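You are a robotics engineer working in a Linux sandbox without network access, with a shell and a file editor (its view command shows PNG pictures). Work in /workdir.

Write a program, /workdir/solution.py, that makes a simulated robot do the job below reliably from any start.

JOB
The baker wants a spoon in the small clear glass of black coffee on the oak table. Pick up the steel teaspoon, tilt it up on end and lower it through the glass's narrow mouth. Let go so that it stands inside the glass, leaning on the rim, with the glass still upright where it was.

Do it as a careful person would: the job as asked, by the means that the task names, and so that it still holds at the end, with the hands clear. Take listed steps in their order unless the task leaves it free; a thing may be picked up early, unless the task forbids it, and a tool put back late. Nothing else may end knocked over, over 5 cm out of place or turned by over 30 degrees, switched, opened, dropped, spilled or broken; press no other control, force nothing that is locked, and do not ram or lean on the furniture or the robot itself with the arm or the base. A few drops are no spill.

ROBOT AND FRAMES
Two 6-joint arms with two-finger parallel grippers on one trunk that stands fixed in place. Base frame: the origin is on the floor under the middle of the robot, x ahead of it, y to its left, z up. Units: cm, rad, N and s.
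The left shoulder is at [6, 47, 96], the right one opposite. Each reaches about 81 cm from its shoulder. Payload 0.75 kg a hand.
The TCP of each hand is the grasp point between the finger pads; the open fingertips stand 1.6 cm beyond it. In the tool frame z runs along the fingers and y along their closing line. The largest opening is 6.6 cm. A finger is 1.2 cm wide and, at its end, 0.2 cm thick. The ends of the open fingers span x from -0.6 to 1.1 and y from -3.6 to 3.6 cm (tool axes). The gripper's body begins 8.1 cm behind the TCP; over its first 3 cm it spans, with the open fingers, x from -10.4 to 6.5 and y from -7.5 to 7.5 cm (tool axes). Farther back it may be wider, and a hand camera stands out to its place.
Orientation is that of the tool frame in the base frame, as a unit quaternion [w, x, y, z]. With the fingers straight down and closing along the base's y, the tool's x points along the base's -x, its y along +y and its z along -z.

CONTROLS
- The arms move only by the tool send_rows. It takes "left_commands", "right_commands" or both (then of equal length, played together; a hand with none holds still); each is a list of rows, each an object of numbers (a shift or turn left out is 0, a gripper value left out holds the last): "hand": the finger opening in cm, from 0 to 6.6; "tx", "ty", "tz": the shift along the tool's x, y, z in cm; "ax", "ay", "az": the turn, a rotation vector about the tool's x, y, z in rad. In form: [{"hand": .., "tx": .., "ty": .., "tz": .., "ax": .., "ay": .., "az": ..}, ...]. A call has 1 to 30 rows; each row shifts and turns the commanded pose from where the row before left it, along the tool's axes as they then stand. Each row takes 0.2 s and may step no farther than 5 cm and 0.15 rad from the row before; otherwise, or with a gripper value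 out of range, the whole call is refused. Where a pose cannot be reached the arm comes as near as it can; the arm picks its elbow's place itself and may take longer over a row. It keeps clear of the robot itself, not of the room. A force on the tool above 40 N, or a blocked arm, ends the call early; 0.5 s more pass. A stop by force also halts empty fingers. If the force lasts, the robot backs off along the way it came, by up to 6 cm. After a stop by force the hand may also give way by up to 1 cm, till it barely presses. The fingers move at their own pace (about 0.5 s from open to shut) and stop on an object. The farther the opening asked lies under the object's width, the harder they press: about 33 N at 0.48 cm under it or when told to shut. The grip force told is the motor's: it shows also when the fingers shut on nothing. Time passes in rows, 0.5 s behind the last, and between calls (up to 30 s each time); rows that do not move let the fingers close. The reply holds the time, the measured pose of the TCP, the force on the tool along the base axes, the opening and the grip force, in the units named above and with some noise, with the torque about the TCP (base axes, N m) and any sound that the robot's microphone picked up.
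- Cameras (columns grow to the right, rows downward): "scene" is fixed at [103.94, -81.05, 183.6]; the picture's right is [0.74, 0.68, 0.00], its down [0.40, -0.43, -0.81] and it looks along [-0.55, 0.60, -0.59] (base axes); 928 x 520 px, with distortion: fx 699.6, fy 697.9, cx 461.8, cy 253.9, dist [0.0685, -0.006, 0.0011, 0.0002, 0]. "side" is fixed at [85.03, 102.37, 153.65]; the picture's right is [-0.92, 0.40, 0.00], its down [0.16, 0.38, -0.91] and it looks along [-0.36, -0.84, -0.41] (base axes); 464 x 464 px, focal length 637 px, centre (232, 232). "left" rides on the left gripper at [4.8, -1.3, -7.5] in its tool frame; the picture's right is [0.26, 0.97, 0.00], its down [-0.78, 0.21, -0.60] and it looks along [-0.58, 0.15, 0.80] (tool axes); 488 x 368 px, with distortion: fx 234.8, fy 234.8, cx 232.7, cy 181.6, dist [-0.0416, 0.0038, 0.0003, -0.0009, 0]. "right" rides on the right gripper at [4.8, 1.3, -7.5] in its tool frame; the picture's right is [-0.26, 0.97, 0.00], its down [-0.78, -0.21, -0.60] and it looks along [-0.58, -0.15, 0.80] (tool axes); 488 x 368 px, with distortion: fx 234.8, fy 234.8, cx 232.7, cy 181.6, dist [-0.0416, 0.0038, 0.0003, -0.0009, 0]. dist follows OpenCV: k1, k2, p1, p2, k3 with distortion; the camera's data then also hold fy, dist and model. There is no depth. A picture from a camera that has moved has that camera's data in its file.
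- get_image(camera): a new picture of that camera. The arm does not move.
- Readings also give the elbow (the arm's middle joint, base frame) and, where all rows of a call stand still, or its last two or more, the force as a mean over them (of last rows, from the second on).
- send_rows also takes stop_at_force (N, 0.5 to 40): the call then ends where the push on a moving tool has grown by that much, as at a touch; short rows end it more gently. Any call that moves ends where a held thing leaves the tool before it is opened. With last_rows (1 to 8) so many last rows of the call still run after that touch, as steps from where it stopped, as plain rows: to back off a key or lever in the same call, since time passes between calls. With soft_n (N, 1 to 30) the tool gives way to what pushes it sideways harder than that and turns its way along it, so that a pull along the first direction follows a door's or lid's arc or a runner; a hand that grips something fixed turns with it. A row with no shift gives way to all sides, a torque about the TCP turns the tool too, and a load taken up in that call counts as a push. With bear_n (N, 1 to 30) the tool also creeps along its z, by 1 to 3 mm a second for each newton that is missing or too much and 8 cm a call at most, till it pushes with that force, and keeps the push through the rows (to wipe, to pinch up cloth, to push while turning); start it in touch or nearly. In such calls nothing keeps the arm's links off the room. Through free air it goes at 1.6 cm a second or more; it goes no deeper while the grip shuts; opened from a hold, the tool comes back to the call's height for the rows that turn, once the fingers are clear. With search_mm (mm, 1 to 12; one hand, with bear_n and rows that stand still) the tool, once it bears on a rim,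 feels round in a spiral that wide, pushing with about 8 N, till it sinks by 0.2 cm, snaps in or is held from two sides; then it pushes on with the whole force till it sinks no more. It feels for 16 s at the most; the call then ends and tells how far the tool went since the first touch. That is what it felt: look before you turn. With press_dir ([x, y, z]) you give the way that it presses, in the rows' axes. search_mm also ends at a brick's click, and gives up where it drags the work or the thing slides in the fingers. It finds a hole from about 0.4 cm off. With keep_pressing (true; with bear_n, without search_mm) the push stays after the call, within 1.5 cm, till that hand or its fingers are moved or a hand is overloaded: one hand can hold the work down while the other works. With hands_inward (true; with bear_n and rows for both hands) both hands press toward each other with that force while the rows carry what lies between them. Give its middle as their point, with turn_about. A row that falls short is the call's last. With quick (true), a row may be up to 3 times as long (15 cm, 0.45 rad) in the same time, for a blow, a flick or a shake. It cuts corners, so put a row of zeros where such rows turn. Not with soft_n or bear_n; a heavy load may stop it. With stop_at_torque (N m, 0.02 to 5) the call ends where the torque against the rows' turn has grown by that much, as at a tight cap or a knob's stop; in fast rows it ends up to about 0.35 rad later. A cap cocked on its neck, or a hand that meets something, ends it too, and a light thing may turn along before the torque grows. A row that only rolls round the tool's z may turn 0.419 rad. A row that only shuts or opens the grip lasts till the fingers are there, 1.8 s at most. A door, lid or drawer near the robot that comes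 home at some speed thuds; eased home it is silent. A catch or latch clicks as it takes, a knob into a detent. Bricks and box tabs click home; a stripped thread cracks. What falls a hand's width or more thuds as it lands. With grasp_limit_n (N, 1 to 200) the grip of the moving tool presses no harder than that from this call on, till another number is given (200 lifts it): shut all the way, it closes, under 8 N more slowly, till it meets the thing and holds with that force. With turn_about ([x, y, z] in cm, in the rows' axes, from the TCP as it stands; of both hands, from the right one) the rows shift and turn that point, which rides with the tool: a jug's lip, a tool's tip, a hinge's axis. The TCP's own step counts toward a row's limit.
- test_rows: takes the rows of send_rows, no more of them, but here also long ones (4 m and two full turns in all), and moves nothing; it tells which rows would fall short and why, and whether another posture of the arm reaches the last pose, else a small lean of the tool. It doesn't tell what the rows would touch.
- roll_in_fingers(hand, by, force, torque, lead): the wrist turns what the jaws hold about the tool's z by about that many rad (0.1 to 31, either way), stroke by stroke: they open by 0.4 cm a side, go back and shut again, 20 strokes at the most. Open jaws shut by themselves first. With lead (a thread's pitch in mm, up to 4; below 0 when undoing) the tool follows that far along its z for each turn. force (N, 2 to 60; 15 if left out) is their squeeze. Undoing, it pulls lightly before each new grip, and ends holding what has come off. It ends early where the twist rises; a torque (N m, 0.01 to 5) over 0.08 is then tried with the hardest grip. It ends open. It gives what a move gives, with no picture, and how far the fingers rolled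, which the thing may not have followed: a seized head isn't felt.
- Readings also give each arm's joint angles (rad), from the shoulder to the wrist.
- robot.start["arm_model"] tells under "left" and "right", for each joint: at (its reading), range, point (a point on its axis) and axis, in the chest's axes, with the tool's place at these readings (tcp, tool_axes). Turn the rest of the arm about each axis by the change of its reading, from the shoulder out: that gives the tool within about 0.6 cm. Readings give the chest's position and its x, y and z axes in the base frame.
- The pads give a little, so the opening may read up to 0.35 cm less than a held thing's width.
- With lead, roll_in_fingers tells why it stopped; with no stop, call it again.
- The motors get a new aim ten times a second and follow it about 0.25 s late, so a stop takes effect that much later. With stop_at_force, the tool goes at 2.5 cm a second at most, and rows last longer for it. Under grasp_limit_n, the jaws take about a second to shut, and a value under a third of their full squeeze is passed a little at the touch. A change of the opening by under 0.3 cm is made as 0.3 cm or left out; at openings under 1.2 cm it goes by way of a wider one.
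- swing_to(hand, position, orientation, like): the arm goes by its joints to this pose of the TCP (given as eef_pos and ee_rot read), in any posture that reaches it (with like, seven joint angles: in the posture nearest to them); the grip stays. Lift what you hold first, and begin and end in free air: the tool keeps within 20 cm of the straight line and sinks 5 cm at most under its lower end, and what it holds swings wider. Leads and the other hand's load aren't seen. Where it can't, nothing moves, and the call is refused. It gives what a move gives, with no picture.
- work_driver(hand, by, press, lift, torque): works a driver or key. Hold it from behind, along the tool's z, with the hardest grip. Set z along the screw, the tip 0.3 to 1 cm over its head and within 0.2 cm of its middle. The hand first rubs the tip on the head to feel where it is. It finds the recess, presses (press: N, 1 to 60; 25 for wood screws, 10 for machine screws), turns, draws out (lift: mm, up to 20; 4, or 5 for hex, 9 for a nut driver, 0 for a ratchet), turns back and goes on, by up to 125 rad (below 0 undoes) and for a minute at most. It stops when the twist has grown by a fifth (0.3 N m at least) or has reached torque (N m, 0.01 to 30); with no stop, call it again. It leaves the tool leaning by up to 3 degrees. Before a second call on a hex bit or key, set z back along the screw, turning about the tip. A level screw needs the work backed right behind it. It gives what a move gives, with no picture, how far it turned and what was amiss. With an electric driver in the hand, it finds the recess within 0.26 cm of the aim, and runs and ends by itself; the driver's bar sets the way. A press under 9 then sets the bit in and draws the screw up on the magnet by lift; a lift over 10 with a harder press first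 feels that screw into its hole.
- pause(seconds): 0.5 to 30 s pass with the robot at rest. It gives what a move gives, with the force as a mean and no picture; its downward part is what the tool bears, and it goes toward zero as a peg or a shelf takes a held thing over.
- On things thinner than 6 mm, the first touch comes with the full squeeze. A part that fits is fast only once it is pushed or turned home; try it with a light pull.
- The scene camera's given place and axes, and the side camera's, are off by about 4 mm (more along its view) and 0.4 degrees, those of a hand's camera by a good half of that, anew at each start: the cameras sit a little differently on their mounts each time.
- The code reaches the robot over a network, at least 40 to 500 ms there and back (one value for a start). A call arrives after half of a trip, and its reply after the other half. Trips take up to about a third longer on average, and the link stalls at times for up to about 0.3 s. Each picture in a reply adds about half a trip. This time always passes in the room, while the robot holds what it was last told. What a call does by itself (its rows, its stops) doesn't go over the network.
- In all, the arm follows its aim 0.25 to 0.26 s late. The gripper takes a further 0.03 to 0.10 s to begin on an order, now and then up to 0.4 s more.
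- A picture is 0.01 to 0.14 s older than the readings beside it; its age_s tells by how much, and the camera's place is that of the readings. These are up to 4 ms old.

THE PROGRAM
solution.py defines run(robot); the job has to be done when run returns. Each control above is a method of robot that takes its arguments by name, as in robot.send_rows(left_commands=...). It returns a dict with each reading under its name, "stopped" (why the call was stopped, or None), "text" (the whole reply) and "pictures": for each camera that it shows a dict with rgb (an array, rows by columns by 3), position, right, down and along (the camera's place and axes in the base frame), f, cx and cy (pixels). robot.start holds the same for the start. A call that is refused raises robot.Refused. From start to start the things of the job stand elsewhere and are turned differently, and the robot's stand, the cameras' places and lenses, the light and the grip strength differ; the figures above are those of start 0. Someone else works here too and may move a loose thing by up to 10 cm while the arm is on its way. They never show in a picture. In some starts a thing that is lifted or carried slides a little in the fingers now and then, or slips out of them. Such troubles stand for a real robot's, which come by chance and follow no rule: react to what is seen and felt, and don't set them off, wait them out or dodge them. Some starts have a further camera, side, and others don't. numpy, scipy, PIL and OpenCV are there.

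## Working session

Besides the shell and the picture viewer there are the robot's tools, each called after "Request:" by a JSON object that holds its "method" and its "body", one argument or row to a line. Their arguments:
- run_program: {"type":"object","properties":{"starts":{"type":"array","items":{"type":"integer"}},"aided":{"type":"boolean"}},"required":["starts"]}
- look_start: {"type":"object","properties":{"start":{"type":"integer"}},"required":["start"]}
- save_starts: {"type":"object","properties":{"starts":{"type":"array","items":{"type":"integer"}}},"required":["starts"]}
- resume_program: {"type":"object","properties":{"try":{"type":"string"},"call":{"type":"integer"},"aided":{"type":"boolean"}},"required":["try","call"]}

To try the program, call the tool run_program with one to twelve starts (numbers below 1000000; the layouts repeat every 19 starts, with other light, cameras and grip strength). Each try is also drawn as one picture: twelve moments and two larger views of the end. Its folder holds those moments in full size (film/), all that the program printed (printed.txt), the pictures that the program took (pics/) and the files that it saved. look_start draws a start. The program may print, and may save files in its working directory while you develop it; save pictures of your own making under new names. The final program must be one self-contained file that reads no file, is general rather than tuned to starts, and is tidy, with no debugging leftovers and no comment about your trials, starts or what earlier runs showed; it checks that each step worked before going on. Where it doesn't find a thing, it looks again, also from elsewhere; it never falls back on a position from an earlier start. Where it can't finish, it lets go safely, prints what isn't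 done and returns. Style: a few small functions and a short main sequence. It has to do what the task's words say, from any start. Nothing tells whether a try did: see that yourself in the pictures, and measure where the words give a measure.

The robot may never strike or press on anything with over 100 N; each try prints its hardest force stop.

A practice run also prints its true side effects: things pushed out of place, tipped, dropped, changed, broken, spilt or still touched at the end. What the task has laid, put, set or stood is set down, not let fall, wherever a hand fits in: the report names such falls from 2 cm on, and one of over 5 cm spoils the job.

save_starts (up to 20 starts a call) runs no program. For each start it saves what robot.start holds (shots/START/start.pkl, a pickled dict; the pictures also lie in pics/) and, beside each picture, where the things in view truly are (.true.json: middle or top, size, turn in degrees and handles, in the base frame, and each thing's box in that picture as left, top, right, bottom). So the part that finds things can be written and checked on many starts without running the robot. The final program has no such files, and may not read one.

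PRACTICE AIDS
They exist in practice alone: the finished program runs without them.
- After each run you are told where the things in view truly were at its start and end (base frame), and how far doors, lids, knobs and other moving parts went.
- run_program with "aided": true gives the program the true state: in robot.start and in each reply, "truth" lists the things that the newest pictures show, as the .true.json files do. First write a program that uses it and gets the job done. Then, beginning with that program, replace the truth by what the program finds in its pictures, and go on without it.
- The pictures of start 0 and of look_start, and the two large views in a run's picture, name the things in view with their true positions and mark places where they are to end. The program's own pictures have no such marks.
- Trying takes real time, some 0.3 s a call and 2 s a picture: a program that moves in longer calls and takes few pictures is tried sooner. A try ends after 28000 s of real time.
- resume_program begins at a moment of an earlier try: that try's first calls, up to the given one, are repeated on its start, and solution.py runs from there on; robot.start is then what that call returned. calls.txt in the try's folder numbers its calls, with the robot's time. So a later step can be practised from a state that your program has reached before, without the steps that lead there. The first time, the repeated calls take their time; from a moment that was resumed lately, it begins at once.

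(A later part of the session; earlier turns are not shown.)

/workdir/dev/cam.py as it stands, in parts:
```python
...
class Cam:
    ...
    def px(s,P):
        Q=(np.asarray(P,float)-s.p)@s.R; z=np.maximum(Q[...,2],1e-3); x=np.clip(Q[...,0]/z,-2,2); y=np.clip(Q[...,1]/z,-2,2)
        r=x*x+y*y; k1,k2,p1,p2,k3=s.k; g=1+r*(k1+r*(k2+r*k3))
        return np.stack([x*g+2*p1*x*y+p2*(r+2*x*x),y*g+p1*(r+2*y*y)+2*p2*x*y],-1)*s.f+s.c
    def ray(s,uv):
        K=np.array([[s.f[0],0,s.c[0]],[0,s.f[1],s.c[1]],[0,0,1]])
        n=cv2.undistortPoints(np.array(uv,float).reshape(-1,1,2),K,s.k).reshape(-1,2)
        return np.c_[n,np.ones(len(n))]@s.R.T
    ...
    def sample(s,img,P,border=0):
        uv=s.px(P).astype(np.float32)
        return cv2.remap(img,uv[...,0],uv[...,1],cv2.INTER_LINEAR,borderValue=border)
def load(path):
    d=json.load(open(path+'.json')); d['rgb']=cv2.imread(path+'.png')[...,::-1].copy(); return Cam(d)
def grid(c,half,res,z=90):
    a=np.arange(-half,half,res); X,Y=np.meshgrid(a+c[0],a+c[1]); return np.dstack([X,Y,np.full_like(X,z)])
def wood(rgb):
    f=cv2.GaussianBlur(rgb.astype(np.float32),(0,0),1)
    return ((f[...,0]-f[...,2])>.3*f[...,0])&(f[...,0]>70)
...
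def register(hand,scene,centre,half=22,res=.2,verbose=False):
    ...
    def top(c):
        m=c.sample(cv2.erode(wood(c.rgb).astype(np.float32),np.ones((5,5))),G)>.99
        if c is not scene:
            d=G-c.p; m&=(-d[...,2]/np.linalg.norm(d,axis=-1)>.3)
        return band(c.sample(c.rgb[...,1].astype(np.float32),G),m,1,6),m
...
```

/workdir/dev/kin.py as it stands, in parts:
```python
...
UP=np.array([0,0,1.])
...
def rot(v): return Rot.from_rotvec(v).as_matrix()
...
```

View /tmp/a.png

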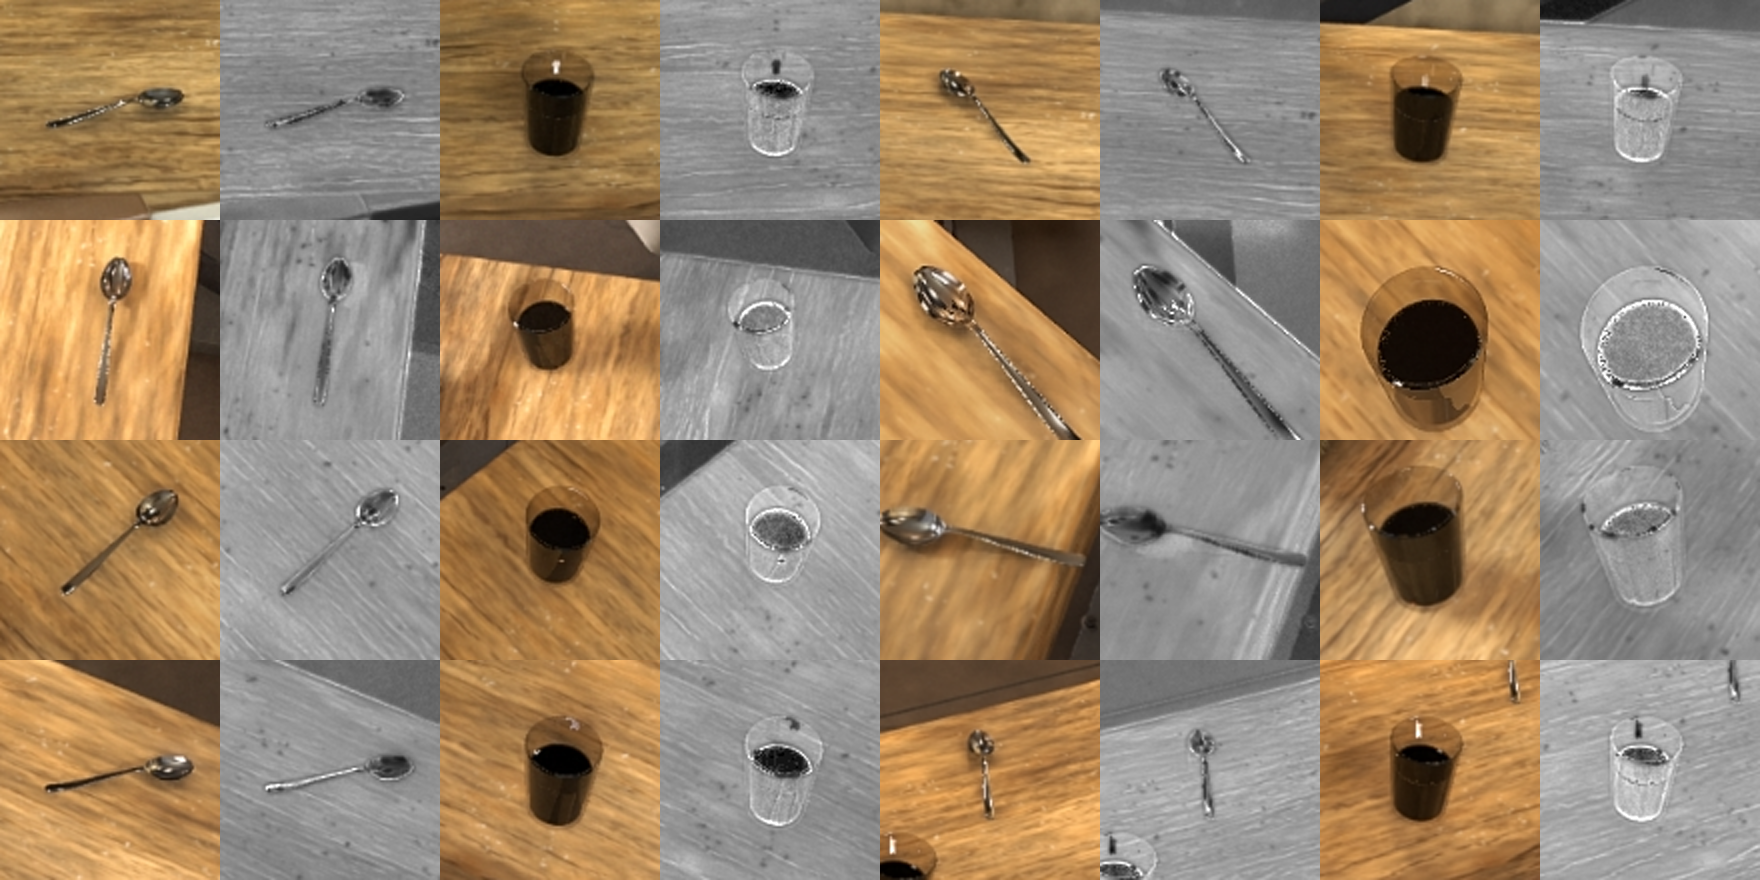

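```bash
cd /workdir/dev; cat > vis.py <<'EOF'
from cam import *
from scipy.spatial import cKDTree
TABLE=90.
# along, height of edges, half width, depth under the edges
PROFILE=np.array([[-7,.25,.15,.15],[-6.7,.22,.36,.16],[-5.7,.18,.40,.18],[-4.5,.33,.39,.18],[-3.3,.56,.36,.18],[-1.3,.95,.29,.18],[.7,1.27,.22,.18],[1.9,1.4,.19,.2],[2.6,1.3,.3,.25],
 [3.1,1.2,.9,.6],[3.9,1.1,1.32,.95],[4.8,1.0,1.43,1.0],[5.7,.93,1.22,.8],[6.5,.87,.75,.45],[7,.83,.15,.1]])
def spoon_pieces():
    a=np.linspace(0,np.pi,5)
    rings=[np.c_[np.full(5,s),w*np.cos(a),h-d*np.sin(a)] for s,h,w,d in PROFILE]
    return [np.r_[r0,(r0+r1)/2,r1] for r0,r1 in zip(rings,rings[1:])]
def ring(r,z):
    a=np.linspace(0,2*np.pi,24,endpoint=False); return np.c_[r*np.cos(a),r*np.sin(a),np.full(24,z)]
SPOON=spoon_pieces()
COFFEE=[np.r_[ring(2.3,.5),ring(2.8,5.5)]]
def oddness(cam,near):
    """0 on plain wood, 1 where unlike the wood round it"""
    scale=cam.f[0]/np.linalg.norm(np.asarray(near)-cam.p)
    f=cam.rgb.astype(np.float32); m=wood(cam.rgb).astype(np.float32)
    k=max(1,int(scale/2)); small=lambda a:cv2.resize(a,None,fx=1/k,fy=1/k,interpolation=cv2.INTER_AREA)
    b=lambda a,s:cv2.GaussianBlur(small(a),(0,0),s*scale/k)
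    mean=f[m>0].mean(0)
    bg=(b(f*m[...,None],1.5)+.02*mean)/(b(m,1.5)[...,None]+.02)
    bg=cv2.resize(bg,f.shape[1::-1])
    pale=1-(f[...,0]-f[...,2])/(bg[...,0]-bg[...,2])
    shade=np.abs(np.log((f[...,1]+8)/(bg[...,1]+8)))
    dark=np.clip(-np.log((f[...,1]+8)/(bg[...,1]+8))/1.2,0,1)
    return np.clip(np.clip(pale,0,1)*1.0+np.clip(shade,0,1)*.6-.12,0,1).astype(np.float32),dark.astype(np.float32)
def silhouette(cam,pieces,p,R,zoom=1,origin=(0,0),size=None):
    size=size or cam.rgb.shape[1::-1]
    m=np.zeros(size[::-1],np.uint8)
    for pts in pieces:
        uv=(cam.px(p+pts@R.T)-origin)*zoom
        cv2.fillConvexPoly(m,cv2.convexHull(np.round(uv*8).astype(np.int32)),1,cv2.LINE_8,3)
    return m
def probes(cam,pieces,p,R,band,n=150):
    """points that ride with the thing and are seen just inside and just outside of its outline"""
    pts=p+np.vstack(pieces)@R.T; uv=cam.px(pts); depth=(pts-cam.p)@cam.R[:,2]
    zoom=25*np.median(depth)/cam.f[0]
    pad=(band*25+5)/zoom; lo=uv.min(0)-pad; size=tuple(np.minimum(((uv.max(0)+pad-lo)*zoom).astype(int),1500))
    m=silhouette(cam,pieces,p,R,zoom,lo,size)
    out=[]
    for side in (m,1-m):
        d=cv2.distanceTransform(side,cv2.DIST_L2,3)
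        at=np.argwhere((d>0)&(d<band*25))[:,::-1]
        at=at[np.random.default_rng(0).integers(len(at),size=n)]/zoom+lo
        z=depth[cKDTree(uv).query(at)[1]]
        out.append((cam.p+cam.ray(at)*z[:,None]-p)@R)
    return out
def contrast(cam,img,pr,ps,Rs):
    v=[cam.sample(img,ps[:,None]+P@Rs.transpose(0,2,1)).mean(1) for P in pr]
    return v
def search(score,spread,n=200,rounds=6):
    rng=np.random.default_rng(0); best=np.zeros(len(spread)); sd=np.array(spread,float)
    for i in range(rounds):
        x=best+rng.normal(size=(n,len(sd)))*sd; x[0]=best
        s=score(x); top=x[np.argsort(-s)[:n//20]]; best=top[0]; sd=.35*sd+.65*top.std(0)
    return best,s.max()
def fit_flat(cam,img,pieces,p,R,spread,bands):
    for band in bands:
        pr=probes(cam,pieces,p,R,band)
        def score(x):
            i,o=contrast(cam,img,pr,p+x*[1,1,0],rot(x[:,2:]*UP)@R); return i-o
        x,s=search(score,spread); p=p+x*[1,1,0]; R=rot(x[2]*UP)@R; spread=np.minimum(spread,[.2,.2,.03])
    return p,R,s
def spots(cam,img,z,inner,outer,count):
    G=grid([55,0],55,.4,z); top=cam.sample(img,G,1)
    disc=lambda r:(np.hypot(*np.mgrid[-20:21,-20:21])*.4<=r).astype(np.float32)
    a=disc(inner); b=disc(outer+1)-disc(outer)
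    r=cv2.filter2D(top,-1,a/a.sum()-b/b.sum())
    peak=(r==cv2.dilate(r,np.ones((7,7))))&(r>.1)
    return G[peak][np.argsort(-r[peak])[:count]]*[1,1,0]+TABLE*UP
def find_glass(cam):
    odd,dark=oddness(cam,[55,0,90]); res=[]
    for p in spots(cam,dark,TABLE+4,2.3,5.5,6):
        p,R,s=fit_flat(cam,dark,COFFEE,p,np.eye(3),[1,1,0],(1.,.4)); res.append((s,p))
    return sorted(res,key=lambda r:-r[0])
def find_spoon(cam):
    odd,dark=oddness(cam,[55,0,90]); res=[]
    for b in spots(cam,odd,TABLE+.8,1.2,2.6,10):
        best=[]
        for yaw in np.arange(0,2*np.pi,.5):
            R=rot(yaw*UP); pr=probes(cam,SPOON,b-4.8*R[:,0],R,.8,80)
            x=np.random.default_rng(0).uniform(-1,1,(150,3))*[.5,.5,.27]
            Rs=rot(x[:,2:]*UP)@R; ps=b+x*[1,1,0]-4.8*Rs[:,:,0]
            i,o=contrast(cam,odd,pr,ps,Rs); k=np.argmax(i-o); best.append(((i-o)[k],ps[k],Rs[k]))
        s,p,R=max(best,key=lambda r:r[0])
        p,R,s=fit_flat(cam,odd,SPOON,p,R,[.3,.3,.04],(.6,.4)); res.append((s,p,R))
    return sorted(res,key=lambda r:-r[0])
def yaw(R): return np.degrees(np.arctan2(R[1,0],R[0,0]))
EOF
cat > t2.py <<'EOF'
from vis import *
import time,sys
for s in range(20):
    c=load(f'../shots/{s}/pics/000_{sys.argv[1]}'); T=json.load(open(f'../shots/{s}/pics/000_scene.true.json'))['things']
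    t=time.time(); g=find_glass(c); t1=time.time(); sp=find_spoon(c); t2=time.time()
    g2=[x for x in g if np.linalg.norm(x[1]-g[0][1])>3]+[(0,0)]; s2=[x for x in sp if np.linalg.norm(x[1]-sp[0][1])>3]+[(0,0)]
    print(s,'glass %.2f/%.2f'%(g[0][0],g2[0][0]),(g[0][1]-T[1]['centre'])[:2],'spoon %.2f/%.2f'%(sp[0][0],s2[0][0]),(sp[0][1]-T[0]['centre'])[:2],'%.1f'%((yaw(sp[0][2])-T[0]['yaw']+180)%360-180),s2[0][1],'%.1f %.1f'%(t1-t,t2-t1))
EOF
python3 t2.py scene
```

```text
0 glass 0.54/0.25 [-0.09  0.47] spoon 0.45/0.23 [-0.1   0.59] 0.4 [44.52 -4.31 90.  ] 0.2 0.6
1 glass 0.50/0.10 [ 0.23 -0.13] spoon 0.50/0.27 [0.26 0.35] -0.3 [ 9.6  59.08 90.  ] 0.2 0.6
2 glass 0.56/0.26 [ 0.6 -0.3] spoon 0.50/0.32 [ 0.54 -0.02] -0.4 [20.77 47.67 90.  ] 0.2 0.6
3 glass 0.54/0.17 [ 0.34 -0.3 ] spoon 0.47/0.26 [ 0.01 -0.14] -0.0 [54.21  2.08 90.  ] 0.2 0.6
4 glass 0.43/0.13 [0.08 0.79] spoon 0.52/0.17 [-0.12  0.48] 0.1 [ 80.68 -14.15  90.  ] 0.2 0.6
5 glass 0.52/0.15 [ 0.29 -0.46] spoon 0.44/0.33 [ 0.08 -0.41] 0.3 [88.37  7.08 90.  ] 0.2 0.6
6 glass 0.50/0.22 [0.41 0.19] spoon 0.43/0.26 [0.48 0.28] 0.0 [43.87 -2.34 90.  ] 0.2 0.6
7 glass 0.43/0.17 [ 0.73 -0.57] spoon 0.39/0.23 [ 0.5  -0.57] 0.4 [ 99.63 -29.96  90.  ] 0.2 0.6
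8 glass 0.48/0.14 [-1.06  0.48] spoon 0.43/0.19 [-0.99  0.68] -0.3 [37.51  4.44 90.  ] 0.2 0.6
9 glass 0.60/0.16 [-0.66  0.03] spoon 0.47/0.28 [-0.58  0.02] -0.8 [45.39  5.97 90.  ] 0.2 0.6
10 glass 0.56/0.15 [0.69 0.37] spoon 0.58/0.27 [0.75 0.35] -0.1 [82.72  3.73 90.  ] 0.2 0.6
11 glass 0.44/0.16 [-0.51 -0.8 ] spoon 0.47/0.36 [-0.54 -0.67] 0.5 [50.67 26.18 90.  ] 0.2 0.7
12 glass 0.49/0.18 [-0.1  -0.46] spoon 0.49/0.31 [-0.15 -0.1 ] -0.0 [17.67 52.51 90.  ] 0.2 0.6
13 glass 0.59/0.26 [-0.22 -1.1 ] spoon 0.43/0.28 [-0.14 -0.98] 0.9 [83.46  9.76 90.  ] 0.2 0.6
14 glass 0.45/0.24 [1.48 0.07] spoon 0.48/0.32 [1.47 0.17] 0.5 [ 29.37 -12.7   90.  ] 0.2 0.7
15 glass 0.55/0.10 [ 0.41 -1.1 ] spoon 0.65/0.26 [ 0.3  -1.04] 0.2 [48.37  7.84 90.  ] 0.2 0.6
16 glass 0.53/0.20 [ 0.46 -0.85] spoon 0.33/0.25 [ 0.02 -0.71] 0.8 [ 89.05 -50.31  90.  ] 0.2 0.6
17 glass 0.54/0.23 [-0.7  -0.82] spoon 0.40/0.28 [-0.8  -0.88] 0.2 [50.66  3.99 90.  ] 0.2 0.7
18 glass 0.62/0.26 [-0.31 -0.03] spoon 0.40/0.28 [-0.35  0.01] -0.8 [58.06  3.72 90.  ] 0.2 0.6
19 glass 0.60/0.21 [0.38 0.37] spoon 0.31/0.26 [0.14 0.18] -0.9 [46.14  1.27 90.  ] 0.2 0.6
```

```bash
cd /workdir/dev; cat > t3.py <<'EOF'
from vis import *
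from arm import frame
L=pickle.load(open('../runs/003_start6/log.pkl','rb'))
def box(x0,x1,y0,y1,z): return np.array([[x,y,z] for x in (x0,x1) for y in (y0,y1)],float)
def gripper(gap):
    g=gap/2; out=[]
    for s in (1,-1):
        out.append(np.r_[box(-.6,.6,g,g+.2,1.6),box(-2.0,2.0,g,g+2.6,-4.5)]*[1,s,1])
        out.append(np.r_[box(-2.0,2.0,g,g+2.6,-4.5),box(-2.6,2.6,g,g+3,-8.1)]*[1,s,1])
    out.append(np.r_[box(-3.5,3.5,-7.5,7.5,-8.1),box(-3.5,3.5,-7.5,7.5,-12)])
    out.append(np.r_[box(-10.4,6.5,-2.5,2.5,-8.1),box(-10.4,6.5,-2.5,2.5,-14)])
    return out
scene=load('../runs/003_start6/pics/000_scene')
ims=[]; last=None; cur=None
for tag,r,goal in L:
    if 'left_eef_pos' in r: last=r; continue
    for n,pic in r['pictures'].items():
        c=Cam(pic); p=np.array(last['left_eef_pos']); R=mat(last['left_ee_rot'])
        pcs=gripper(last['left_finger_gap'])
        if n=='left':
            x,_,_=register(c,scene,[57,15]); dR=rot(x[3:]); dp=c.p+x[:3]+dR@(p-c.p)-p; pcs=pcs[0:4:2]
        else: p=p+dp; R=dR@R
        z=1 if n=='left' else 3
        o=np.zeros(2) if n=='left' else np.clip(c.px(p-6*R[:,2])-[81,61],0,None).astype(int)
        im=c.rgb if n=='left' else cv2.resize(c.rgb[o[1]:o[1]+123,o[0]:o[0]+163],None,fx=3,fy=3,interpolation=cv2.INTER_CUBIC)
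        im=(255*(im/255)**.6).astype(np.uint8); can=np.zeros((368,488,3),np.uint8); im=im[:368,:488]; can[:im.shape[0],:im.shape[1]]=im
        for pc in pcs: cv2.polylines(can,[cv2.convexHull(((c.px(p+pc@R.T)-o)*z).astype(np.int32))],True,(0,255,255),1)
        ims.append(can)
ims=[ims[i] for i in (0,4,1,5,6,7)]
cv2.imwrite('/tmp/a.png',np.vstack([np.hstack(ims[:3]),np.hstack(ims[3:])])[...,::-1])
EOF
python3 t3.py
```

```text
(no output)
```

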